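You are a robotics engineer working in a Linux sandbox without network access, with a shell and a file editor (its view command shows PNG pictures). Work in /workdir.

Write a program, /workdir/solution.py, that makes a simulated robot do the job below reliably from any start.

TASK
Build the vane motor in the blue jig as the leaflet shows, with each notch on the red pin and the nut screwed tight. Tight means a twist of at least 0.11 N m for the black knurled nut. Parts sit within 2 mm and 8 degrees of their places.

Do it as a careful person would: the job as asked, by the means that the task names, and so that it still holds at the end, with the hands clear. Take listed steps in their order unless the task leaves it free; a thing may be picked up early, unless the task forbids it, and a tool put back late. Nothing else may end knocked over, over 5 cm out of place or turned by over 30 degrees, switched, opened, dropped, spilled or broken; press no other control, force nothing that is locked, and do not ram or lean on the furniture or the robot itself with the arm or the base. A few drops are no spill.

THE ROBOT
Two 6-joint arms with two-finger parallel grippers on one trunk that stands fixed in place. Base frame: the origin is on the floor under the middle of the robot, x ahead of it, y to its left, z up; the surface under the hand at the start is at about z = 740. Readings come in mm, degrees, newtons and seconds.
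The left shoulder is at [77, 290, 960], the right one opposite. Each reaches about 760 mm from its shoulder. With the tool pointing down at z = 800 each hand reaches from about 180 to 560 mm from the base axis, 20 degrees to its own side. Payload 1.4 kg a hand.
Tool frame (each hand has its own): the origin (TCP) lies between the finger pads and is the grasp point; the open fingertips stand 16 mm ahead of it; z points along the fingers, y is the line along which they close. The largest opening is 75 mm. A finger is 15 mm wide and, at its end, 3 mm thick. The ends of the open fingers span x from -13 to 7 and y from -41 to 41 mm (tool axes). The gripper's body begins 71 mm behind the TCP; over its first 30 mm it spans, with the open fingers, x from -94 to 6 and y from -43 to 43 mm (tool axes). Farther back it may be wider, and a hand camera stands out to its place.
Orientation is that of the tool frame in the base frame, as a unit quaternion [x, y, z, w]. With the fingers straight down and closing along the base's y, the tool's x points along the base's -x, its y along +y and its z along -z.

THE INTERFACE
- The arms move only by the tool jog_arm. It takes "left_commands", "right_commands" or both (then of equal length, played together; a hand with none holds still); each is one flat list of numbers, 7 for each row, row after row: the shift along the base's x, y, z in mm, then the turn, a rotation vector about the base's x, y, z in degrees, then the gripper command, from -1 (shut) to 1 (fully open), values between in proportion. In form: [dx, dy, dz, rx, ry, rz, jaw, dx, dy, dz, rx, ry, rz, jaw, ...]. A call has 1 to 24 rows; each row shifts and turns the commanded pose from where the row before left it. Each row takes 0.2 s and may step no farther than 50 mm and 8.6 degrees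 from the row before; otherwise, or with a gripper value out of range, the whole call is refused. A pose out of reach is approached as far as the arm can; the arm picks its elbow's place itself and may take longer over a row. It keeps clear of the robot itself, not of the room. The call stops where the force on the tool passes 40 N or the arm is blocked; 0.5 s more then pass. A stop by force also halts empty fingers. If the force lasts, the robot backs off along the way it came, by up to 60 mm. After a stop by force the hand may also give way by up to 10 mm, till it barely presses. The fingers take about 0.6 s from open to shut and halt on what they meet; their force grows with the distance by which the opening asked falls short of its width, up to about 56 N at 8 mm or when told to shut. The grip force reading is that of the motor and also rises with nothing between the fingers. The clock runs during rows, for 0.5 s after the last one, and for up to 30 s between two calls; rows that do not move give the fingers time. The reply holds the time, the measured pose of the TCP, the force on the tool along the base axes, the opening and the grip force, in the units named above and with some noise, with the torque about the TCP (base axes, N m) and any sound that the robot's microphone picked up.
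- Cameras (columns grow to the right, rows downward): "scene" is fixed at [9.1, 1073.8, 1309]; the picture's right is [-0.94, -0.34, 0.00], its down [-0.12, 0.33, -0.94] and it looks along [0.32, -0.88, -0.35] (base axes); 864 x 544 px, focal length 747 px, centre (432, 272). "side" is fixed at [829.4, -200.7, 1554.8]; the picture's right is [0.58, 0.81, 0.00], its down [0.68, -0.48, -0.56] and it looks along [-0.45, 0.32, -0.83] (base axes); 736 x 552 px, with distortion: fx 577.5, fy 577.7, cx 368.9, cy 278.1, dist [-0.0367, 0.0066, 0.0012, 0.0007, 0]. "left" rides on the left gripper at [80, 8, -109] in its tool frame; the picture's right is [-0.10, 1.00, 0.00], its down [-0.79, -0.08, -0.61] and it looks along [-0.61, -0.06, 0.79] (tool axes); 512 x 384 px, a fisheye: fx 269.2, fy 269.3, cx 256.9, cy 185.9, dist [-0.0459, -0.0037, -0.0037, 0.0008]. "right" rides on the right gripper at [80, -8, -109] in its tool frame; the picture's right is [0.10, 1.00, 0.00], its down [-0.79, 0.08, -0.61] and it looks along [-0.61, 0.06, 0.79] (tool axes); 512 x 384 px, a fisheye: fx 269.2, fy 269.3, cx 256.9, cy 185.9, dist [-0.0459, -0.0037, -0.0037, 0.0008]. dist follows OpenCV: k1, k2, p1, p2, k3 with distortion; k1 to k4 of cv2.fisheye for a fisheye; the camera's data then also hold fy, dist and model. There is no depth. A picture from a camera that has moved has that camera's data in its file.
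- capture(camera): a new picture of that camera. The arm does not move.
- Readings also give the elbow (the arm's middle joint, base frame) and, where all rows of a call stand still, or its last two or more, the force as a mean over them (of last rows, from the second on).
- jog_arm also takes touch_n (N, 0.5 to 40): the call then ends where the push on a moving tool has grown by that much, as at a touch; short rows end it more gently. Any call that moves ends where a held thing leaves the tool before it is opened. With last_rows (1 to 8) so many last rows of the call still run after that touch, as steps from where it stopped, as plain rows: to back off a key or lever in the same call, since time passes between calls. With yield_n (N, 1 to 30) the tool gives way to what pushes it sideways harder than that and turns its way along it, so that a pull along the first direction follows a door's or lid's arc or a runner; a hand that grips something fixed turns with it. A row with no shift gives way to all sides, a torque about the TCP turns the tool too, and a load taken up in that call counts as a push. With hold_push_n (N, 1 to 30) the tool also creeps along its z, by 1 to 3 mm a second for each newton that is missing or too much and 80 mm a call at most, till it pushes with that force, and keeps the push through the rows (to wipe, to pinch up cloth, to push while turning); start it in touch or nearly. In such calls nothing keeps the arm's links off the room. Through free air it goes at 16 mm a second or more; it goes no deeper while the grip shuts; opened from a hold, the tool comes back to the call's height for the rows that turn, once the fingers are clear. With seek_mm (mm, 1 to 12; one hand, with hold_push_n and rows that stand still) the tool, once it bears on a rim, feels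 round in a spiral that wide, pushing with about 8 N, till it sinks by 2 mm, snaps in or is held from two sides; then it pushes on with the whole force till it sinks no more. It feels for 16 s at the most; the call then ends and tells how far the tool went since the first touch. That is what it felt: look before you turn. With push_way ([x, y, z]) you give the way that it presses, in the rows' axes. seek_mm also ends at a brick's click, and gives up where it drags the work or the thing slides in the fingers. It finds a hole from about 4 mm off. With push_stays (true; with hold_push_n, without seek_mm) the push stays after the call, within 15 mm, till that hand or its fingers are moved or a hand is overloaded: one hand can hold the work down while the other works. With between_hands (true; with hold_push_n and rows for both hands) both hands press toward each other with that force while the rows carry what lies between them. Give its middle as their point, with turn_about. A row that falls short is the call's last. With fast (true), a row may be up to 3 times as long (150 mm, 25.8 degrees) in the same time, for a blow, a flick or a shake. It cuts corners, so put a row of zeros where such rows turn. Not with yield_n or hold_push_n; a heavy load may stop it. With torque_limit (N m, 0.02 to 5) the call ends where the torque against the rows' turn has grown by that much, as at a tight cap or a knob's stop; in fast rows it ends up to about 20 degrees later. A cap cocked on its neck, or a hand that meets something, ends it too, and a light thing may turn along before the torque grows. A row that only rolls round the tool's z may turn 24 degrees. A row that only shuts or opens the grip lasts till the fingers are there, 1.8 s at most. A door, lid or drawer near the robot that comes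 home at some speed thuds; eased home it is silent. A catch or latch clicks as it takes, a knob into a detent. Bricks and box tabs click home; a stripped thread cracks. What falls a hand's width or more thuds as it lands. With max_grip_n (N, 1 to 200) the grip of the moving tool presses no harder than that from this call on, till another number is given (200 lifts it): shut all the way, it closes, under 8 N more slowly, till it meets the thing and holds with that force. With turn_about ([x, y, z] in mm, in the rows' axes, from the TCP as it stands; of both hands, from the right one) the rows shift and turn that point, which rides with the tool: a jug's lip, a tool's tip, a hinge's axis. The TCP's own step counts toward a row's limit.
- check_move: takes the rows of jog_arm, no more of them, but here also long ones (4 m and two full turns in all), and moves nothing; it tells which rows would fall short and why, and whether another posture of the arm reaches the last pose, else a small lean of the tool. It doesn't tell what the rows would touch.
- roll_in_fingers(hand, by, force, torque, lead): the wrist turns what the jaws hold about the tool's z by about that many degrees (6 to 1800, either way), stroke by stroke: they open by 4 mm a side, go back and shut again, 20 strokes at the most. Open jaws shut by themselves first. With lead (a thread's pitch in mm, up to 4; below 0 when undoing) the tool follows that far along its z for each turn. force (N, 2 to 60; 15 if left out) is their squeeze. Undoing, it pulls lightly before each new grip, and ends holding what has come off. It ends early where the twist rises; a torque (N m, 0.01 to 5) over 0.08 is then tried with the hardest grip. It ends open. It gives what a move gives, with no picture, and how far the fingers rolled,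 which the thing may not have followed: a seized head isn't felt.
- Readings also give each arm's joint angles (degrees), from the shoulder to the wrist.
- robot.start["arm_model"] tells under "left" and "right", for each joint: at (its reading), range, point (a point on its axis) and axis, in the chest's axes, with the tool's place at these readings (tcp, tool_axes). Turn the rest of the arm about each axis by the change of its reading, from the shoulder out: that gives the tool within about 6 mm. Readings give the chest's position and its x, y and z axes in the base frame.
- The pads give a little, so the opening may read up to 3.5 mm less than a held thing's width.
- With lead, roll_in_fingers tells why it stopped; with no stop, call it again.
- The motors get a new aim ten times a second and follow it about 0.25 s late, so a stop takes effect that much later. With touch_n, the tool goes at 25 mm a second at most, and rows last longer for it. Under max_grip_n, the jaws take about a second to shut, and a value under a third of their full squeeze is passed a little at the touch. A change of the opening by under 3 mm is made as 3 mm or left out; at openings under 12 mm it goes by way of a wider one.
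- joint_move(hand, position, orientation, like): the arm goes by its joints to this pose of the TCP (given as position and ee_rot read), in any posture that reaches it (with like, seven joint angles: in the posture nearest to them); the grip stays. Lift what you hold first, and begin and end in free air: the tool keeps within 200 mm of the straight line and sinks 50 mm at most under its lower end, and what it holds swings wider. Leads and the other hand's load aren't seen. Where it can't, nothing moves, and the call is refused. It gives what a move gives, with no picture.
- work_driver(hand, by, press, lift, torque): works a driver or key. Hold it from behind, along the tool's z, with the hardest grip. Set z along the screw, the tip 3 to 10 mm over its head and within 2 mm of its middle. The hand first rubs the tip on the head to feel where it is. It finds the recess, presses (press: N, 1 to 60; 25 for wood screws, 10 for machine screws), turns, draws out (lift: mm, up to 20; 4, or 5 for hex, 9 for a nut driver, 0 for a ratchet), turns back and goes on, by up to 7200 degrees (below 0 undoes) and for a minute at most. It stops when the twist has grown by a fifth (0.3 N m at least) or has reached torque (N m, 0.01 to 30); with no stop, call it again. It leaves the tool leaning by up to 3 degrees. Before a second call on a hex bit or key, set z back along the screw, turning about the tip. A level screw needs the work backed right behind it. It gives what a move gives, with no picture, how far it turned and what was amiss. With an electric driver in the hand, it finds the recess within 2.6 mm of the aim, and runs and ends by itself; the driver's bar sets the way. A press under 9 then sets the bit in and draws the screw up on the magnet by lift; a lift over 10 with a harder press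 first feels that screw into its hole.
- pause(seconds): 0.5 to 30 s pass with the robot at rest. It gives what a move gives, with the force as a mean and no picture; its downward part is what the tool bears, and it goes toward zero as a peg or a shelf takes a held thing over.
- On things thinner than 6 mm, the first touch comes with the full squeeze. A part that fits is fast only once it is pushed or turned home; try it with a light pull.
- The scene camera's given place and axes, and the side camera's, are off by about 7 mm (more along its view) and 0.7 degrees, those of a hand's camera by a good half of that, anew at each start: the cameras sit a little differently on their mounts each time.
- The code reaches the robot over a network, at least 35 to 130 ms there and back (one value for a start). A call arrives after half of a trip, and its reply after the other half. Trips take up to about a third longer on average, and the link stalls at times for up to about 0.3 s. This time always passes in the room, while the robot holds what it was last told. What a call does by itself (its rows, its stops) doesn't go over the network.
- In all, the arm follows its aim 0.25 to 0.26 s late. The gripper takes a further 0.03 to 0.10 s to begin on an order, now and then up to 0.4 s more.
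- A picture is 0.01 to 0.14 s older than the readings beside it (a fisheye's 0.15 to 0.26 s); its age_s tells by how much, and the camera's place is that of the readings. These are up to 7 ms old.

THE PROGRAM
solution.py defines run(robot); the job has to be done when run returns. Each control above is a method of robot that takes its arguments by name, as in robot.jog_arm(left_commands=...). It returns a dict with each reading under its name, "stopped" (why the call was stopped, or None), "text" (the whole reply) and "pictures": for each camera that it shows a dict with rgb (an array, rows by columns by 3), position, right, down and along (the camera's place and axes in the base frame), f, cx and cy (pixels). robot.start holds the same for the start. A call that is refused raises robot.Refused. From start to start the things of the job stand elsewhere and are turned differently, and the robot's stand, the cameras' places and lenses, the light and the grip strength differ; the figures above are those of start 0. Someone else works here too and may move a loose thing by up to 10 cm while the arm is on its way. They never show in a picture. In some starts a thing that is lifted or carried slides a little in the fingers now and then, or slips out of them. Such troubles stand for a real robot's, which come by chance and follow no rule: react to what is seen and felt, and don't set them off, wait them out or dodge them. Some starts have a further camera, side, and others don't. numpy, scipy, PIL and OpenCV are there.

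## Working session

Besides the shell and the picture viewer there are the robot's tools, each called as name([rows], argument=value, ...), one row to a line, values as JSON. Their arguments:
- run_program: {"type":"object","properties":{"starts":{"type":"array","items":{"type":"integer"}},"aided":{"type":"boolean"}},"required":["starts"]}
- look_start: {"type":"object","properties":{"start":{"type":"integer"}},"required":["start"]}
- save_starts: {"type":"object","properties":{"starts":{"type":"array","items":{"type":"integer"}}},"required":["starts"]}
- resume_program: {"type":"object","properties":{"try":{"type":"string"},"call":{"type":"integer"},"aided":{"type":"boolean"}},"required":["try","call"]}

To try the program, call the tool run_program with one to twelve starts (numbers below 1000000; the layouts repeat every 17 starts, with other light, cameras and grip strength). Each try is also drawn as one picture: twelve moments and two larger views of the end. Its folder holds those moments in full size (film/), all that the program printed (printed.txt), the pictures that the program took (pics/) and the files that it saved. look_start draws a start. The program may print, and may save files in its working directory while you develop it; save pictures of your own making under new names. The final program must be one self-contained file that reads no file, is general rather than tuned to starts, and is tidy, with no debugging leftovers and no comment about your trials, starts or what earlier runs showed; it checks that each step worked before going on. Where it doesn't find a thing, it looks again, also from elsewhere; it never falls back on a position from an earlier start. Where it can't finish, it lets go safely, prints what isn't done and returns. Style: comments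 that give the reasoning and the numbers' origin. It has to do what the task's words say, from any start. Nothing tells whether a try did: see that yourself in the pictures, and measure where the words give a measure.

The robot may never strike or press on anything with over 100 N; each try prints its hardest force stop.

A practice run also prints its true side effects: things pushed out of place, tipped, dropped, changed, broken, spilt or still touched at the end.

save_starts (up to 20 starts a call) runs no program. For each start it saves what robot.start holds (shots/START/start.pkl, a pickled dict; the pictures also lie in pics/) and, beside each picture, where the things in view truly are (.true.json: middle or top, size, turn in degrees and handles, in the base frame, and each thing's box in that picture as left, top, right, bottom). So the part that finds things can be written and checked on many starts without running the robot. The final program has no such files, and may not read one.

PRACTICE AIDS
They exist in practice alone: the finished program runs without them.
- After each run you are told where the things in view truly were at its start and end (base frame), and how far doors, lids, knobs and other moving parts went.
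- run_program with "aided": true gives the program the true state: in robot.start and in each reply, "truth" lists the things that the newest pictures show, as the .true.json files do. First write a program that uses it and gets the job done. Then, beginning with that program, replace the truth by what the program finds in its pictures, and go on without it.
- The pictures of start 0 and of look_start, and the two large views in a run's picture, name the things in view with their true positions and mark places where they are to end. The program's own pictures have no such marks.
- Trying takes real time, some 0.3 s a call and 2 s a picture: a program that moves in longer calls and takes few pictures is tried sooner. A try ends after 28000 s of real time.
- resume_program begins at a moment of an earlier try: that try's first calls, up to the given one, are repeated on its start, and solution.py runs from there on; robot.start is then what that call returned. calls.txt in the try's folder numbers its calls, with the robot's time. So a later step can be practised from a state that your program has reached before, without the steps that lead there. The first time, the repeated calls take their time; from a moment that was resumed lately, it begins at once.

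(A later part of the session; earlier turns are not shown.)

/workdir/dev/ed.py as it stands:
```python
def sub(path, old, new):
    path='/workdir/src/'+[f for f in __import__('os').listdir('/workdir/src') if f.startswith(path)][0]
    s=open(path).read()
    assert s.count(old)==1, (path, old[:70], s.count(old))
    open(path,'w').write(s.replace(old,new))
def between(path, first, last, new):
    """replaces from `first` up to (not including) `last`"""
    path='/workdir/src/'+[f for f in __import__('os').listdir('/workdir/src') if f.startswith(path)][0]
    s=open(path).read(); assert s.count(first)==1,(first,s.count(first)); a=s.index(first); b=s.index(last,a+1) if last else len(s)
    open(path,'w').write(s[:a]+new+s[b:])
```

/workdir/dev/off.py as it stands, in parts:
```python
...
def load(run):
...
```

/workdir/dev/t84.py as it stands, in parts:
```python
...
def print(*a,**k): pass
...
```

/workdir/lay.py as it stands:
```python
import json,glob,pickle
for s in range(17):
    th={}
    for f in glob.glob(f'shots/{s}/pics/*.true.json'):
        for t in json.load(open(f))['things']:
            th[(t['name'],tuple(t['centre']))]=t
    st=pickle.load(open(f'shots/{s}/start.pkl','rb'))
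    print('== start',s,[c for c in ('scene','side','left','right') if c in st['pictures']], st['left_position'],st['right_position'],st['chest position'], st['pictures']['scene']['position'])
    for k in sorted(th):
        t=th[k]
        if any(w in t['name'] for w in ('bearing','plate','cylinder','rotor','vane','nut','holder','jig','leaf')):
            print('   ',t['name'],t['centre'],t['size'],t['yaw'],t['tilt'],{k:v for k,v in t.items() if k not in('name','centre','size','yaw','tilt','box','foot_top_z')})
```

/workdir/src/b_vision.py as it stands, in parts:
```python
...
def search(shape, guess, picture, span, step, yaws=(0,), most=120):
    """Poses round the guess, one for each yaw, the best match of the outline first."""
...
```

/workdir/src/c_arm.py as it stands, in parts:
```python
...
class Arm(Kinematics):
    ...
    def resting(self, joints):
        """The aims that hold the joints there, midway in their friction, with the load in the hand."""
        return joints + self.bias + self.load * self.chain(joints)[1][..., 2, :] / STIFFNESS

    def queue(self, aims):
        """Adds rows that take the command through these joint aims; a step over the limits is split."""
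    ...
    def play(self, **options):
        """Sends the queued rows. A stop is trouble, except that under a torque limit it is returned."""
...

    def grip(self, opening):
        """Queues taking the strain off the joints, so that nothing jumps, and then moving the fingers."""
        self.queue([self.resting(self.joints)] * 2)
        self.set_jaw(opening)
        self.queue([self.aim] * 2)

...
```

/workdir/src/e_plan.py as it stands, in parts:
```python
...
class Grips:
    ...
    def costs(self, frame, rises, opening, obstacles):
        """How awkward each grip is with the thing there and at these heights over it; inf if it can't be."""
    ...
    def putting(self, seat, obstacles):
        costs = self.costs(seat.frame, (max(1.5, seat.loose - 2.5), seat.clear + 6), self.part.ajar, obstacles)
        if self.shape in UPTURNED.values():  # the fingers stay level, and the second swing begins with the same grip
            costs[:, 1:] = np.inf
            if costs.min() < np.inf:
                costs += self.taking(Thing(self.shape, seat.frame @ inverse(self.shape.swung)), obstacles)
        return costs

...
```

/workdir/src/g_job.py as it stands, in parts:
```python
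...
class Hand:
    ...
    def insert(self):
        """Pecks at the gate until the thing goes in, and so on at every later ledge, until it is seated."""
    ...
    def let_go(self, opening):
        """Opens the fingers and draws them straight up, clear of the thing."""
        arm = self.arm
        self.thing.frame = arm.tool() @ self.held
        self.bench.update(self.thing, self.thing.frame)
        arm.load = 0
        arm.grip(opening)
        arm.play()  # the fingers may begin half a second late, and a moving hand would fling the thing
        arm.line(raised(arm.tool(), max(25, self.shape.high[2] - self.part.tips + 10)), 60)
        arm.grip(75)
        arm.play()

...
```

```bash
cd /workdir && grep -v "# DEBUG" src/g_job.py | sed -n 292,600p
```

```text
        arm.play()  # the fingers may begin half a second late, and a moving hand would fling the thing
        arm.line(raised(arm.tool(), max(25, self.shape.high[2] - self.part.tips + 10)), 60)
        arm.grip(75)
        arm.play()

    def lies_home(self, picture):
        """Whether a picture shows the part in its seat. If it shows it higher up, that place is kept."""
        home, blockers = self.jig @ self.place, [Thing(JIG, self.jig), *self.bench.stack(self.jig)]
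        if self.shape is VANE:  # its edges are lost in the slot's, but its red top is plain
            top = carry(home, [[x, y, 23.6] for x in range(-4, 5, 2) for y in (-1, 0, 1)])
            top = top[picture.shows(top) & picture.in_view(top, blockers)]
            return len(top) > 7 and np.median(picture.redness(top)) > 11
        fit = best_fit(self.shape, [raised(home, rise) for rise in (0, 2, 4, 7)], picture,
                       spread([0.7, 0.7, 1.5], [2, 2, 4]), blockers=blockers)
        if fit.support < 0.5:
            return False
        if self.shape is NUT:  # the bearing has much its outline; only the nut is a third as bright as the plate
            top, plate = (picture.colours(carry(fit.frame, hoop(*circle)))[:, 0] for circle in ((9, 16), (24, -11)))
            if np.median(top) > 0.42 * np.percentile(plate, 75):
                return False
        self.bench.update(self.thing, fit.frame)
        if self.shape is ROTOR:  # its square has some play in the socket
            self.place = self.place @ upright(0, 0, 0, yaw_of(inverse(home) @ fit.frame))
        miss = gap(home, fit.frame)  # one side may rest on something; fits show up to 1 mm of such a slant by chance
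        return miss[2] + max(1, self.shape.radius * np.hypot(*miss[3:5])) < 3

    def verify(self):
        """Looks whether the part lies home, if need be from more sides; if so it counts as built in."""
        for view in [None, *self.bench.views_of(self.arm, self.jig @ self.place, 5)]:
            if view is not None:
                self.arm.travel(view)
            picture = self.arm.look()
            self.see_jig(picture, 0 if view is None else 8)
            if self.lies_home(picture):
                self.bench.loose.remove(self.thing)
                self.bench.built.append(Thing(self.shape, upright(*self.place[:3, 3], yaw_of(self.place))))
                return
        raise Trouble(f'the {self.shape.name} does not lie home')


class Spanner(Hand):
    """Screws the nut down in strokes, as far round as an arm can go without letting go."""

    TRAVEL, PITCH = 8, 1.25  # from where the nut catches down to the bearing, and of the thread
    OPENING = 50
    # The robot's stop goes by the torque beyond its own friction, so 0.16 N m pass the 0.11 asked.
    # At this squeeze the pads slip near 0.27 N m, which keeps a late stop from harming the thread.
    TORQUE, SQUEEZE = 0.16, 40

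    def __init__(self, bench):
        grips, frame = Grips(bench.arms, NUT), raised(bench.calibration.jig @ bench.built.pop().frame, -self.TRAVEL)
        grip, sweep = grips.longest_turn(frame, (0, self.TRAVEL), self.OPENING, bench.obstacles())
        super().__init__(bench, Way(Thing(NUT, frame), grips, grip, Seat(frame)))
        self.sweep, self.rise = min(sweep - YAW_STEP, 200), self.TRAVEL
        self.idle = [0.1]  # torque readings of strokes that ran free: the wrist's own friction
        if self.sweep < 40:
            raise Trouble('no arm can turn the nut')

    def arc(self, end, rise):
        """Joint waypoints round the shaft, to this many degrees clockwise from the start of a stroke."""
        start = wrapped(-yaw_of(inverse(self.jig @ self.place) @ self.arm.tool() @ self.held) - 100) + 100
        return [self.arm.reaching(self.jig @ self.place @ upright(0, 0, rise, -angle) @ self.way.hold)
                for angle in np.linspace(start, end, int(abs(end - start) / 10) + 2)[1:]]

    def measure(self):
        """Finds how high the nut still stands, and brings the open fingers round it."""
        picture = self.arm.look()
        self.see_jig(picture, 6)
        seat = self.jig @ self.place
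        guesses = [raised(seat, self.rise + change) for change in (0, -2, 2)]
        fit = best_fit(NUT, guesses, picture, spread([0.4, 0.4, 3], 0.3))
        if fit.support > 0.45:
            self.rise = np.clip(gap(seat, fit.frame)[2], 0, self.TRAVEL)
        for _ in range(3):
            if np.abs(self.miss()[:3] - UP * self.rise).max() > 2.5:
                self.arm.drop_in(self.target(self.rise))

    def stroke(self, degrees, speed):
        """Grips, turns, lets go and turns back; tells whether the nut resisted."""
        arm = self.arm
        arm.grip(0)
        arm.play(max_grip_n=self.SQUEEZE)
        if not self.holding():
            raise Trouble('the fingers shut without the nut')
        self.rise = max(0, self.rise - degrees / 360 * self.PITCH)
        stop = arm.follow(self.arc(degrees, self.rise - 1), speed, False, torque_limit=self.TORQUE)
        # The robot may miss a twist that rises within a row; then the reading at the end shows it.
        twist = arm.reply[arm.hand + '_ft_torque'][2]
        resisted = 'torque' in stop or 'left the tool' in stop or twist > np.median(self.idle) + self.TORQUE
        self.idle += [twist] * (not stop and not resisted)
        resisted &= self.holding()  # fingers that have slid off the top tell nothing
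        arm.grip(self.OPENING)
        arm.play()
        arm.follow(self.arc(0, self.rise))
        return resisted

    def tighten(self):
        """The nut is tight when it is seen down on the bearing and resists two strokes in a row.

        Pads that slip fast over the knurl may show little torque, so near the end every
        other stroke is a short, slow one.
        """
        self.bench.call(self.arm)
        self.arm.set_jaw(self.OPENING)
        self.arm.travel(self.target(self.rise + 10))
        self.see_jig(self.arm.look(), 8)
        self.arm.line(self.target(self.rise), 50)
        resisted, short = 0, False
        for _ in range(int(self.TRAVEL / self.PITCH * 360 / self.sweep) + 24):
            self.measure()
            if resisted > 1 and self.rise < 2:
                return
            if resisted > 3:
                raise Trouble(f'the nut jams {self.rise:.0f} mm over the bearing')
            short = resisted > 0 or (self.rise < 1.2 and not short)
            resisted = resisted + 1 if self.stroke(*((30, 20) if short else (self.sweep, 160))) else 0
        raise Trouble('the nut does not get tight')


# ---------------------------------------------------------------- the job

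def stacked(height, clear, gate, loose=1.5):
    """A seat on the jig's axis, from heights over the bench."""
    return Seat(upright(0, 0, height), clear - height, gate - height, loose)


# The leaflet's order. The posts end at 67, the rotor's body at 57.5, its shaft at 70.5, its thread
# at 84. The fingers cannot follow the upper bearing into its pocket, nor a vane into its slot:
# those are let go once they are guided, and slide the rest of the way.
STEPS = [(BEARING, stacked(21, 67, 24, 1.6)), (LOWER_PLATE, stacked(24, 67, 67)), (ROTOR, stacked(8, 34, 34)),
         (CYLINDER, stacked(34, 84, 67)), *[(VANE, Seat(None, 23.3, 23.3, 19.5, 17, (1.0, 0.5)))] * 4,
         (UPPER_PLATE, stacked(58, 84, 70.5)), (BEARING, stacked(63, 84, 70.5, 5)), (NUT, stacked(79, 84, 84, 2.5))]
PATIENCE, MOVES = 12, 45  # mishaps, and moves of parts, after which the job is given up


class Job:
    def __init__(self, robot):
        self.arms = [Arm(robot, hand) for hand in ('left', 'right')]
        self.bench = Bench(self.arms)
        self.hand, self.spanner, self.failures, self.moves = None, None, 0, 0

    def seats(self, shape, seat):
        """The places that are still open for this shape."""
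        jig = self.bench.calibration.jig
        if isinstance(shape, Fallen):  # it is first righted on the bench, and taken anew from there
            thing = next(thing for thing in self.bench.loose if thing.shape is shape)
            return [Seat(stop @ upright(0, 0, 0, yaw) @ shape.swung)
                    for stop in self.bench.stops(thing) for yaw in (0, 180)]
        if shape is not VANE:
            return [seat.at(jig @ seat.frame)]
        slots = [self.bench.built[2].frame @ upright(0, 0, 26.2, yaw) @ pose((14.7, 0, 0)) for yaw in range(0, 360, 90)]
        return [seat.at(jig @ slot) for slot in slots if all(apart(slot, part.frame) > 7 for part in self.bench.built)]

    def plan(self, shape, seat):
        """The next move: straight into the jig, or if that is too awkward, to a stop on the bench."""
        bench, grips, seats = self.bench, Grips(self.arms, shape), self.seats(shape, seat)
        things = [thing for thing in bench.loose if thing.shape is shape]
        things = [thing for thing in things if apart(thing.frame, bench.calibration.jig) < 45] or things
        taking = [grips.taking(thing, bench.obstacles(thing)) for thing in things]
        putting = [grips.putting(seat, bench.obstacles(things[0])) for seat in seats]
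        ways = [[grips.best_way(thing, seat, take, put, grips.turns()) for seat, put in zip(seats, putting)]
                for thing, take in zip(things, taking)]
        # The vanes are paired with the slots so that none is left with a slot that it cannot reach.
        count = min(len(things), len(seats))
        pairings = [list(zip(some, others)) for some in itertools.combinations(range(len(things)), count)
                    for others in itertools.permutations(range(len(seats)), count)]
        pairs = min(pairings, key=lambda pairs: sum(min(ways[t][s].cost, 20) for t, s in pairs))
        t, s = min(pairs, key=lambda pair: ways[pair[0]][pair[1]].cost)
        best = self.relay(ways[t][s], putting[s] if shape is VANE else np.min(putting, axis=0))
        if best.cost == np.inf and self.arms[0].bend > 15:
            for arm in self.arms:  # better a shaky arm than none
                arm.bend -= 7
            return self.plan(shape, seat)
        if best.cost == np.inf:
            raise Trouble(f'no arm can bring the {shape.name} to the jig')
        return best

    def relay(self, best, putting):
        """The way to a stop on the bench that is better than this straight one, or else this one."""
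        thing, grips, obstacles = best.thing, best.grips, self.bench.obstacles(best.thing)
        options = [grips, Grips(self.arms, FALLEN, ENDWISE)] if thing.shape is FALLEN else [grips]
        taking = [option.taking(thing, obstacles) for option in options]
        if best.cost > min(table.min() for table in taking) + putting.min() + 3:
            for stop in self.bench.stops(thing):
                stopping = [option.taking(Thing(thing.shape, stop), obstacles) for option in options]
                onward = grips.onward(stopping[0], putting)
                ways = [option.by_way_of(thing, Seat(stop), take, put, onward)
                        for option, take, put in zip(options, taking, stopping)]
                best = min(best, *ways, key=lambda way: way.cost)
        return best

    def move(self, shape, seat):
        """Makes one move; the plan is made anew if the close look shows things otherwise."""
        self.moves += 1
        if self.moves > MOVES:
            raise Trouble(f'the {shape.name} is moved about in vain')
        for _ in range(3):
            shape = next(thing.shape for thing in self.bench.loose if thing.shape.name == shape.name)
            way = self.plan(shape, seat)
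            self.hand = hand = Hand(self.bench, way)
            hand.hover()
            costs = way.grips.taking(way.thing, self.bench.obstacles(way.thing))
            if way.thing.shape is shape and costs[way.grip] < way.taking + 0.8:
                break
        hand.take()
        if way.seat.gate == 0:
            return hand.set_down(way.seat)
        if hand.blind:  # nothing has shown how it sits in the fingers
            return hand.put_aside()
        try:
            hand.insert()
            if shape is VANE:
                hand.sink()
        except Lost:  # right over its seat it may well have dropped home, which the look afterward shows
            if np.hypot(*hand.miss()[:2]) > 6:
                raise
        hand.let_go(hand.part.ajar)
        hand.verify()

    def tighten(self):
        self.hand = self.spanner
        self.hand.tighten()

    def free_hand(self):
        """Takes the working hand up, and stands what it still holds on the bench."""
        hand = self.hand
        hand.arm.span = 75
        if hand is self.spanner or not hand.holding():
            if hand.arm.load:  # it has dropped, so it is to be sought under the hand
                hand.thing.frame = upright(*hand.arm.tool()[:2, 3], TABLE, yaw_of(hand.thing.frame))
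            hand.arm.load = 0
            if hand.arm.jaw == -1:
                hand.arm.grip(hand.part.ajar)
            hand.arm.line(raised(hand.arm.tool(), 30), 60, False)
        else:
            hand.put_aside()

    def recover(self, trouble):
        """Puts things right for another try of the step that went wrong."""
        self.failures += 1
        if self.hand is None or self.failures > PATIENCE:
            raise trouble
        print(f'Trying again, because {trouble}.')
        try:
            self.free_hand()
        except Trouble as further:
            return self.recover(further)
        if isinstance(trouble, Lost) and self.hand is not self.spanner:
            self.bench.seek(self.hand.thing)

    def attempt(self, step, *arguments):
        """Tries one step and tells whether it worked."""
        self.hand = None
        try:
            step(*arguments)
        except Trouble as trouble:
            self.recover(trouble)
            return False
        return True

    def build(self):
        self.bench.survey()
        while len(self.bench.built) < len(STEPS):
            self.attempt(self.move, *STEPS[len(self.bench.built)])
        self.spanner = Spanner(self.bench)
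        while not self.attempt(self.tighten):
            pass
        self.hand = None

    def left_to_do(self):
        parts = [] if self.spanner else [shape.name for shape, _ in STEPS[len(self.bench.built):]]
        return ', '.join([f'fit the {name}' for name in parts] + ['tighten the nut'])

    def withdraw(self):
        """Stands down whatever is still held, and takes both hands away from the work."""
        if self.hand is not None:
            self.free_hand()
        for arm in self.arms:
            self.bench.park(arm)


def run(robot):
    job = Job(robot) if not RESUME else resumed(robot)
    try:
        job.build()
    except (Trouble, ValueError) as trouble:  # the latter if a fit or a plan has nothing to go on
        print(f'Not done: {job.left_to_do()}. Stopped because {trouble}.')
    try:
        job.withdraw()
    except Trouble as trouble:
        print(f'Not done: take the hands away. Stopped because {trouble}.')
```

```bash
cd /workdir && python3 - <<'E'
import glob,re,collections
C=collections.defaultdict(lambda:[0,0,[]])
for f in sorted(glob.glob('runs/0[3-6]*_start*/printed.txt')):
    L=open(f).read().splitlines()
    idx=[i for i,l in enumerate(L) if l.startswith('==')]
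    for a,b in zip(idx,idx[1:]+[len(L)]):
        m=re.match(r'== (.*?) call \d+ (\w+) \((-?\d+),',L[a])
        if not m: continue
        name=m.group(1); lean=int(m.group(3))
        t=[l for l in L[a:b] if l.startswith('Trying')]
        k=(name,lean); C[k][0]+=1
        if t and re.search('not in the fingers|left the tool|lie home|without|askew',' '.join(t)): C[k][1]+=1; C[k][2].append(f.split('/')[1])
for k in sorted(C):
    if k[0] in('bearing','nut'): print(k,C[k][0],C[k][1],C[k][2][:6])
E
```

```text
(no output)
```

```bash
cd /workdir && grep -h "==" runs/062_start33[34]*/printed.txt | head -5 | cut -c1-160; head -5 runs/062_start333/printed.txt | cut -c1-200; ls runs/062_start333
```

```text
calls 724 cpu 196
calls.txt
ck_107.pkl
ck_150.pkl
ck_158.pkl
ck_171.pkl
ck_178.pkl
ck_197.pkl
ck_211.pkl
ck_219.pkl
ck_236.pkl
ck_245.pkl
ck_265.pkl
ck_275.pkl
ck_283.pkl
ck_292.pkl
ck_344.pkl
ck_356.pkl
ck_364.pkl
ck_408.pkl
ck_416.pkl
ck_42.pkl
ck_432.pkl
ck_463.pkl
ck_474.pkl
ck_508.pkl
ck_528.pkl
ck_539.pkl
ck_550.pkl
ck_570.pkl
ck_58.pkl
ck_97.pkl
film
film.png
log.pkl
pics
printed.txt
solution.py
trace.txt
```

```bash
cd /workdir && python3 - <<'E'
import glob,re,collections
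C=collections.defaultdict(lambda:[0,0,[]])
for f in sorted(glob.glob('runs/0[3-6]*_start*/trace.txt')):
    L=open(f).read().splitlines()
    idx=[i for i,l in enumerate(L) if l.startswith('==')]
    for a,b in zip(idx,idx[1:]+[len(L)]):
        m=re.match(r'== (.*?) call \d+ (\w+) \((-?\d+),',L[a])
        if not m: continue
        name=m.group(1); lean=int(m.group(3))
        t=[l for l in L[a:b] if l.startswith('Trying')]
        k=(name,lean); C[k][0]+=1
        if t and re.search('not in the fingers|left the tool|lie home|without|askew',' '.join(t)): C[k][1]+=1; C[k][2].append(f.split('/')[1].replace('_start',':'))
for k in sorted(C):
    if k[0] in('bearing','nut'): print(k,C[k][0],C[k][1],C[k][2][:8])
E
```

```text
('bearing', -16) 19 0 []
('bearing', -8) 23 0 []
('bearing', 0) 166 4 ['049:255', '050:268', '053:306', '061:327']
('bearing', 8) 41 1 ['032:201']
('bearing', 16) 3 0 []
('bearing', 24) 40 1 ['053:309']
('bearing', 30) 31 1 ['064:346']
('bearing', 36) 8 1 ['064:350']
('nut', -8) 16 1 ['034:214']
('nut', 0) 113 10 ['032:204', '032:204', '032:204', '032:204', '032:204', '032:204', '032:204', '032:204']
('nut', 16) 4 0 []
('nut', 24) 1 0 []
('nut', 30) 28 1 ['032:204']
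('nut', 36) 8 1 ['035:233']
```

```bash
cd /workdir && for r in 064_start346 064_start350; do echo "#### $r"; awk '/^== bearing/{p=1} /^== (lower|upper|nut|rotor)/{p=0} p' runs/$r/trace.txt | cut -c1-210 | head -48; done
```

```text
#### 064_start346
== bearing call 40 left (30, 3.5)  cost 3.1 at [ 392. -172.] to [491.  60. 761.] yaws [-30, -89]
   drift 0.4 48
   check holder 332 0.96 [-1.8 -6.   3.  -0.3  0.2  0.1] z 743.0 notch 0.91
   check bearing 221 0.94 [-1.5 -4.3  1.5 -0.1 -0.1  0. ] z 741.5 notch 0.94
   check bearing 86 0.92 [-1.1 -0.2  0.1 -0.1  0.  -0. ] z 741.5 notch 0.86
   felt 210 0.83 [-2.7  1.7  1.1  0.1  0.2 -0. ] level 742.6 [-2.6, 5.5, 6.3]
   at [-0.8  1.  -0. ] [ 0.2  0.1 -0.1]
   gripped 26.7 52.5
   held 170 0.5 [-0.6  0.3 -0.4  0.3  0.3 -0.3] total [-0.3  0.3  0.5  0.4  0.2 -0.3]  0.5
   held 169 0.89 [-1.5 -0.  -0.9  0.1  0.5 -0.1] total [-1.2 -0.   0.   0.2  0.4 -0.1] anew 0.84
   held 169 0.87 [-0.   0.   0.  -0.   0.1  0. ] total [-1.2 -0.   0.1  0.2  0.5 -0.1]  0.87
   jig 622 0.92 [ 0.2  0.1 -0.8  0.  -0.1  0. ] tilt 0.08
   held 169 0.82 [-0.  -0.   0.  -0.1 -0.1  0.1] total [-1.2 -0.1  0.   0.1  0.3 -0.1]  0.82
   jig 533 0.89 [-0.2  0.1  0.4 -0.1  0.1  0.1] tilt 0.02
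  over 3 [-0.7 -0.3  6.2  0.   0.1 -0. ] [0. 0.]  
  peck [-0.5 -0.9  0.1 -0.2  0.3 -0. ] [-3.0, 1.2, 3.3]
   held 168 0.72 [-0.   0.   0.  -0.1 -0.8  0.1] total [-1.2 -0.   0.   0.1 -0.3 -0. ]  0.71
   jig 513 0.91 [-0.5 -0.3 -0.2  0.   0.   0. ] tilt 0.04
   jig 664 0.87 [ 0.2  0.2  1.6  0.2  0.1 -0.2] tilt 0.23
  placed 68 0.82 [-0.4 -0.2 -0.3  0.7 -0.2 -0. ] [([500.0, 50.0, 765.0], -118.0, 0)]
== bearing call 344 left (30, 3.5)  cost 3.4 at [585.  23.] to [491.  60. 803.] yaws [-54, 37]
   drift 7.2 33
   drift 0.3 33
   check bearing 220 0.94 [ 4.6 -5.6  0.4 -0.1 -0.1 -0. ] z 740.4 notch 0.94
   drift 0.6 40
   drift 7.8 40
   check bearing 87 0.93 [-3.7  0.3 -1.7  0.   0.  -0. ] z 738.7 notch 0.86
   drift 0.7 44
   drift 1.5 44
   felt 210 0.88 [-1.7  2.3  0.9  0.1  0.1 -0. ] level 739.6 [7.3, -2.0, 5.1]
   at [1.3 1.1 2.7] [-0.1 -0.1 -0. ]
   at [-0.1  0.   0.5] [ 0.   0.  -0.1]
   gripped 0.0 39.7
   drift 0.8 46
Trying again, because the fingers shut without the bearing.
!! the fingers shut without the bearing
     bearing [581.5  25. ] 0.48 [(0.89, 0), (0.72, 0)]  0.87
     bearing [665.5 152.5] 0.2 [(0.48, 0), (0.44, 0)]  0.18
     bearing [455.5  -0.5] 0.17 [(0.26, 0), (0.23, 0)]  -0.08
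== bearing call 383 left (30, 3.5)  cost 3.9 at [582.  26.] to [491.  60. 803.] yaws [12, -107]
!! adrift 384 [ -7.5   2.7 -15.6   0.8   1.9  -0. ] [ 33.  66.  35.  52. 110.  41.]
   drift 0.4 35
   check bearing 220 0.9 [ 7.6 -3.8 -0.8 -0.1 -0.1 -0. ] z 739.2 notch 0.94
== bearing call 388 left (30, 3.5)  cost 4.4 at [589.  22.] to [491.  60. 803.] yaws [6, -107]
   check bearing 222 0.93 [ 1.2 -0.   1.  -0.  -0.1 -0. ] z 740.2 notch 0.94
   check bearing 89 0.89 [-1.  -0.4 -0.8  0.1  0.   0. ] z 739.4 notch 0.82
   drift 0.9 38
   drift 0.7 38
#### 064_start350
== bearing call 44 left (36, 4.0)  cost 3.7 at [ 370. -236.] to [505.  -1. 761.] yaws [-60, -96]
   check holder 144 0.95 [ 2.8 -2.   1.7 -0.  -0.3  0.7] z 741.7 notch 0.83
   check bearing 219 0.92 [ 0.5 -0.6  2.5 -0.3 -0.   0. ] z 742.5 notch 0.94
   check bearing 210 0.92 [-0.7 -1.5  0.6 -0.4  0.1 -0. ] z 743.1 notch 0.94
   felt 210 0.83 [-1.3  2.8  1.3  0.  -0.  -0. ] level 744.4 [-4.5, 6.7, 4.4]
   at [-2.7 -0.2  0.2] [ 0.5  0.4 -0. ]
   at [-0.2  1.1  0.2] [-0.1 -0.1  0.1]
   gripped 25.8 52.5
   held 164 0.81 [-0.6  0.1 -0.3  0.2  1.2 -0.3] total [-0.4  0.1  0.6  0.3  1.2 -0.1]  0.81
   held 165 0.92 [-0.3  0.2 -0.1 -0.3 -0.8  0.3] total [-0.7  0.3  0.5  0.1  0.5  0.2]  0.85
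   jig 547 0.93 [ 0.4 -0.4 -0.7 -0.1 -0.1 -0.1] tilt 0.13
   held 166 0.81 [-0.3  0.1 -0.1 -0.2 -0.8  0.2] total [-0.6  0.2  0.5  0.1  0.5  0.1]  0.75
   jig 546 0.91 [-0.8 -0.9  0.7  0.   0.  -0.1] tilt 0.07
  over 3 [-0.5  1.  10.7 -0.2 -0.2  0.2] [0. 0.]  
  peck [ 1.4 -0.   2.9 -0.8 -0.3 -0. ] [-0.7, 0.6, 3.2]
   held 165 0.76 [-0.3  0.2 -0.2 -0.2 -1.5  0.2] total [-0.6  0.3  0.4  0.1 -0.3  0.2]  0.69
   jig 519 0.88 [ 0.3  0.3 -0.2 -0.1  0.1 -0.1] tilt 0.13
  over 3 [ 1.4 -0.4  3.2 -1.3 -0.7  0. ] [0. 0.]  
  peck [ 0.6 -0.4  2.1 -1.4 -0.1  0. ] [-6.0, 2.7, 3.7]
   held 165 0.52 [-0.3  0.1 -0.2  0.  -1.8 -0. ] total [-0.6  0.2  0.4  0.4 -0.5 -0.1]  0.45
   jig 521 0.9 [ 0.1 -0.  -0.   0.  -0.1 -0. ] tilt 0.12
  over 3 [ 0.4 -0.5  2.2 -1.8  0.1  0.1] [-0.25  0.25] askew 
   held 164 0.6 [-0.3  0.1 -0.2  0.2 -2.3 -0.2] total [-0.7  0.1  0.4  0.5 -1.1 -0.3]  0.53
   jig 522 0.91 [-0.2 -0.5  0.3  0.1 -0.  -0. ] tilt 0.05
  over 3 [ 0.2  1.2  6.1 -0.6 -0.2  0.2] [-0.25  0.25]  
  peck [-0.2  0.7  1.5 -0.8  0.3 -0. ] [-5.7, 3.2, 2.5]
  lower [-0.1  0.3  1.7 -0.7  0.4 -0. ] [-4.6, 1.6, 2.9]
   held 165 0.47 [-0.6  0.  -0.3  0.  -0.1 -0.1] total [-0.9  0.1  0.3  0.4  1.2 -0.1]  0.34
   held 174 0.59 [ -1.6   0.1   0.9  -0.4 -12.4   0.4] total [ -1.9   0.1   1.5  -0.  -11.2   0.4] anew 0.34
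   jig 516 0.92 [-0.3 -0.7  0.1 -0.1  0.  -0.1] tilt 0.13
Trying again, because the bearing sits askew in the fingers.
!! the bearing sits askew in the fingers
  set down [ 5.5 -4.3  0.6 -0.6 -1.   0.1] [-2.4, 0.8, 5.5] [ 49.  38. 107.  18. 108.  48.]
== bearing call 79 left (-8, 0.33333333333333337)  cost 1.9 at [357.  -0.] to [505.  -1. 761.] yaws [-78, 78]
   check holder 257 0.96 [-4.   1.6  0.8 -0.   0.2 -0.6] z 742.6 notch 0.0
   check cylinder 239 0.98 [ 0.1 -0.3  1.8 -0.2  0.1  0.6] z 741.8 notch 0.25
   check nut 91 0.84 [-0.6 -0.5  1.1 -0.1  0.   0. ] z 741.1 notch 0.64
   check bearing 212 0.91 [ 0.5  0.5  0.2  0.1 -0.  -0. ] z 740.2 notch 0.94
   check bearing 192 0.88 [ 0.3 -1.3  0.2 -0.1  0.  -0. ] z 740.3 notch 0.89
   felt 201 0.8 [ 1.   0.8  1.9  0.   0.  -0. ] level 742.2 [-0.8, 1.3, 5.2]
   at [ 0.7  0.3 -0.8] [-0.1 -0.1 -0.1]
   gripped 26.7 53.5
   held 165 0.79 [ 0.1  0.   0.1  0.1 -0.2 -0. ] total [ 0.5  0.  -0.1  0.1 -0.2 -0.2]  0.79
   drift 3.6 35
   held 165 0.84 [-0.1 -0.1 -0.1 -0.  -0.7  0. ] total [ 0.4 -0.1 -0.2  0.1 -0.9 -0.1]  0.8
   jig 547 0.95 [ 0.1 -1.2  0.4 -0.1 -0.2  0.1] tilt 0.23
   held 164 0.79 [ 0.1 -0.1  0.1  0.1  0.  -0. ] total [ 0.7 -0.1  0.   0.2 -0.2 -0.2]  0.75
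   jig 547 0.94 [-0.2 -0.2  0.1 -0.2  0.1  0.1] tilt 0.31
```

```bash
cd /workdir && python3 - <<'E'
import glob,re,collections
C=collections.defaultdict(lambda:[0,0,[]])
for f in sorted(glob.glob('runs/0[4-6]*_start*/trace.txt')):
    L=open(f).read().splitlines()
    idx=[i for i,l in enumerate(L) if l.startswith('==')]
    for a,b in zip(idx,idx[1:]+[len(L)]):
        m=re.match(r'== (.*?) call \d+ (\w+) \((-?\d+),',L[a])
        if not m or 'off its foot' in L[a]: continue
        name=m.group(1); lean=int(m.group(3))
        if not any(l.startswith('  gripped') or l.startswith('   gripped') for l in L[a:b]): continue
        t=[l for l in L[a:b] if l.startswith('Trying')]
        k=(name.split()[-1],lean); C[k][0]+=1
        if t: C[k][1]+=1; C[k][2].append(f.split('/')[1].replace('_start',':')+' '+t[0][22:].replace('the '+name,'').replace('the ','')[:22])
for k in sorted(C):
    print(k,C[k][0],C[k][1],C[k][2][:5] if k[1]>=24 or k[1]<-10 else '')
E
```

```text
('bearing', -16) 8 0 []
('bearing', -8) 4 0 
('bearing', 0) 101 4 
('bearing', 8) 27 0 
('bearing', 16) 2 0 
('bearing', 24) 23 1 ['053:309 fingers shut without .']
('bearing', 30) 23 2 ['045:244  does not go in.', '064:346 fingers shut without .']
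('bearing', 36) 5 1 ['064:350  sits askew in fingers']
('cylinder', -24) 4 0 []
('cylinder', -8) 6 0 
('cylinder', 0) 68 0 
('cylinder', 8) 21 1 
('cylinder', 16) 1 0 
('cylinder', 24) 3 0 []
('cylinder', 30) 6 0 []
('cylinder', 36) 1 0 []
('nut', -8) 7 0 
('nut', 0) 61 1 
('nut', 16) 1 0 
('nut', 24) 1 0 []
('nut', 30) 15 0 []
('nut', 36) 5 0 []
('plate', -16) 2 0 []
('plate', -8) 15 1 
('plate', 0) 137 7 
('plate', 8) 12 0 
('plate', 16) 6 2 
('plate', 24) 24 1 ['052:295 left arm fell short: s']
('plate', 30) 6 0 []
('rotor', 0) 74 2 
('rotor', 8) 8 0 
('rotor', 16) 4 0 
('rotor', 24) 19 2 ['061:324 right arm fell short: ', '062:333 right arm fell short: ']
('vane', -8) 16 0 
('vane', 0) 112 0 
('vane', 8) 71 14 
('vane', 16) 63 7 
('vane', 24) 58 0 []
('vane', 30) 40 8 ['041:213 fingers shut without .', '041:213 fingers shut without .', '041:213 fingers shut without .', '041:213 fingers shut without .', '041:213 fingers shut without .']
('vane', 36) 24 0 []
```

```bash
cd /workdir && cat > dev/t110.py <<'E'
"""t110.py RUN..: TCP motion during the light squeeze (A) and the opening (B) of each vane"""
import sys,glob,pickle,numpy as np
out=[]
for run in sys.argv[1:]:
  for f in sorted(glob.glob(f'/workdir/runs/{run}_start*/log.pkl')):
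    s,log,notes=pickle.load(open(f,'rb'))
    for i,(n,k,r) in enumerate(log):
        if n=='jog_arm' and k.get('max_grip_n')==2:
            h=[x for x in k if 'commands' in x][0].split('_')[0]
            j=max(j for j in range(i) if h+'_position' in log[j][2])
            P=[np.array(log[m][2][h+'_position']) for m in (j,i,i+1)]
            def rad(r):
                T=r.get('truth') or []
                v=[t['centre'] for t in T if 'vane' in t['name'] and t['centre'][2]>770]
                ro=[t['centre'] for t in T if 'cylinder' in t['name']]
                if not v or not ro: return np.nan
                v=min(v,key=lambda c:np.hypot(c[0]-P[0][0],c[1]-P[0][1]))
                return np.hypot(v[0]-ro[0][0],v[1]-ro[0][1])
            out.append((np.linalg.norm(P[1]-P[0]),np.linalg.norm(P[2]-P[1]),rad(log[j][2]),rad(log[i][2]),rad(log[i+1][2]),int(f.split('start')[1].split('/')[0]),i))
o=np.array(out)
print(len(o),'A>0.5:',(o[:,0]>0.5).sum(),'A>1:',(o[:,0]>1).sum(),'B>0.5:',(o[:,1]>0.5).sum(),'B>1:',(o[:,1]>1).sum(), 'r',np.unique(o[:,4].round(),return_counts=True))
np.set_printoptions(suppress=True,precision=1,linewidth=150)
print(o[(o[:,0]>1)|(o[:,1]>0.7)|(o[:,4]>15.6)])
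E
python3 dev/t110.py 062 064
```

```text
55 A>0.5: 34 A>1: 15 B>0.5: 24 B>1: 8 r (array([13., 14., 15., 16., 17.]), array([11, 28, 13,  2,  1]))
[[  3.4   3.4  14.   14.   14.  333.  395. ]
 [  1.5   0.3  14.   14.   14.  335.  203. ]
 [  6.7   7.4  15.   15.   15.  335.  249. ]
 [  0.5   0.8  14.   14.   14.  337.  153. ]
 [  1.    0.5  14.   14.   14.  337.  179. ]
 [  0.3   1.   14.   14.   16.  338.  148. ]
 [  1.5   0.9  14.   15.   15.  338.  252. ]
 [  1.1   0.8  15.   15.   15.  339.  165. ]
 [  1.1   0.7  14.   14.   14.  339.  218. ]
 [  0.4   0.8  13.   13.   13.  339.  246. ]
 [  1.7   2.   13.   13.   14.  340.  190. ]
 [  0.3   0.9  15.   15.   15.  340.  253. ]
 [  0.7   0.4  15.   15.   16.  341.  239. ]
 [  0.3   0.9  14.   14.   14.  342.  242. ]
 [  1.    1.1  14.   14.   14.  344.  149. ]
 [  3.3   3.5  13.   14.   15.  344.  247. ]
 [  2.5   0.9  14.   15.   15.  346.  206. ]
 [  0.7   1.1  13.   13.   13.  346.  237. ]
 [  1.4   2.   15.   15.   15.  346.  304. ]
 [  1.6   0.9  14.   14.   14.  350.  251. ]
 [  3.4   0.9  14.   14.   14.  350.  275. ]
 [  1.1   2.2  14.   14.   17.  350.  305. ]]
```

```bash
cd /workdir && cp -r src src_tmp && python3 - <<'E'
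import sys; sys.path.insert(0,'dev')
from ed import sub
sub('c','''    def grip(self, opening):
        """Queues taking the strain off the joints, so that nothing jumps, and then moving the fingers."""
        self.queue([self.resting(self.joints)] * 2)
''','''    def grip(self, opening, strained=True):
        """Queues taking any strain off the joints, so that nothing jumps, and then moving the fingers.

        Where the hand bears on nothing the aim is best left alone: a new one lets a joint slip a little.
        """
        self.queue([self.resting(self.joints) if strained else self.aim] * 2)
''')
sub('g','''        arm.grip(0)
        arm.play(max_grip_n=2)''','''        arm.grip(0, False)
        arm.play(max_grip_n=2)''')
sub('g','''        arm.grip(opening)
        arm.play()  # the fingers''','''        arm.grip(opening, self.shape is not VANE)
        arm.play()  # the fingers''')
sub('e','''        if self.shape in UPTURNED.values():  # the fingers stay''','''        if self.shape is BEARING:  # at the steepest lean it hangs by the tips' corners, and swings at its pocket's edge
            costs[[lean > 30 for _, lean, _ in self.kinds]] += 2
        if self.shape in UPTURNED.values():  # the fingers stay''')
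E
rm -rf src_tmp; diff -r src src_bak22; grep -n "let_go\|FLAT\b" src/*.py | cut -c1-170; cat build.py | head -50
```

```text
diff -r src/c_arm.py src_bak22/c_arm.py
321,326c321,323
<     def grip(self, opening, strained=True):
<         """Queues taking any strain off the joints, so that nothing jumps, and then moving the fingers.
< 
<         Where the hand bears on nothing the aim is best left alone: a new one lets a joint slip a little.
<         """
<         self.queue([self.resting(self.joints) if strained else self.aim] * 2)
---
>     def grip(self, opening):
>         """Queues taking the strain off the joints, so that nothing jumps, and then moving the fingers."""
>         self.queue([self.resting(self.joints)] * 2)
diff -r src/e_plan.py src_bak22/e_plan.py
131,132d130
<         if self.shape is BEARING:  # at the steepest lean it hangs by the tips' corners, and swings at its pocket's edge
<             costs[[lean > 30 for _, lean, _ in self.kinds]] += 2
diff -r src/g_job.py src_bak22/g_job.py
280c280
<         arm.grip(0, False)
---
>         arm.grip(0)
306c306
<         arm.grip(opening, self.shape is not VANE)
---
>         arm.grip(opening)
src/a_geometry.py:314:FLAT = Fallen(VANE, tipped(2, 90) @ upright(0, 0, -11.5, 90), 4, VANE, Prism((23, 10), 0, 4))
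src/d_bench.py:74:    FLAT: (4, lambda m: m.mean(m.fibre, 0, 6)),
src/e_plan.py:25:    FLAT: Part(10, 0, 4, 180, 0),
src/e_plan.py:81:        leans, slope = (FLAT_LEANS, -1 / 9) if shape is FLAT else (FALLEN_LEANS if self.fallen else LEANS, 1 / 12)
src/g_job.py:289:        self.let_go(self.part.wide)
src/g_job.py:300:    def let_go(self, opening):
src/g_job.py:533:        hand.let_go(hand.part.ajar)
"""build.py [final | RUN CALL] [extra=file]: joins src/*.py into solution.py"""
import sys,glob,base64,zlib,re
args=[a for a in sys.argv[1:] if '=' not in a]; extra=[a.split('=')[1] for a in sys.argv[1:] if a.startswith('extra=')]
s=''.join(open(f).read() for f in sorted(glob.glob('src/*.py')))
if args==['final']:
    s=''.join(l for l in s.splitlines(True) if not l.rstrip().endswith('# DEBUG')).replace(' if not RESUME else resumed(robot)','')
    s=re.sub(r'\n{4,}','\n\n\n',s)
else:
    s=s.replace('print(','_say(').replace("_say(f'Not done","_tell(f'Not done")
    s+='\nRESUME=%r\n'%((int(args[1]),base64.b64encode(zlib.compress(open(f'runs/{args[0]}/ck_{args[1]}.pkl','rb').read()))) if args else None,)
    s+="_F=[]\ndef _say(*a,**k):\n    if not _F: _F.append(open('trace.txt','w'))\n    print(*a,file=_F[0],flush=True,**k)\ndef _tell(*a): _say(*a); print(*a)\n"
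    s+=''.join(open(f).read().replace('print(','_say(') for f in extra)+open('dev/wrap.py').read()
open('solution.py','w').write(s); compile(s,'solution.py','exec')
```

```bash
cd /workdir && python3 - <<'E'
import sys; sys.path.insert(0,'dev')
from ed import sub
sub('g','arm.grip(opening, self.shape is not VANE)','arm.grip(opening, strained)')
sub('g','def let_go(self, opening):','def let_go(self, opening, strained=True):')
sub('g','hand.let_go(hand.part.ajar)','hand.let_go(hand.part.ajar, strained=shape is not VANE)')
sub('g','arm.grip(0, False)','arm.grip(0, strained=False)')
E
python3 build.py && cp -r src src_bak23 && python3 lay.py 2>/dev/null | head -0
```

```text
(no output)
```

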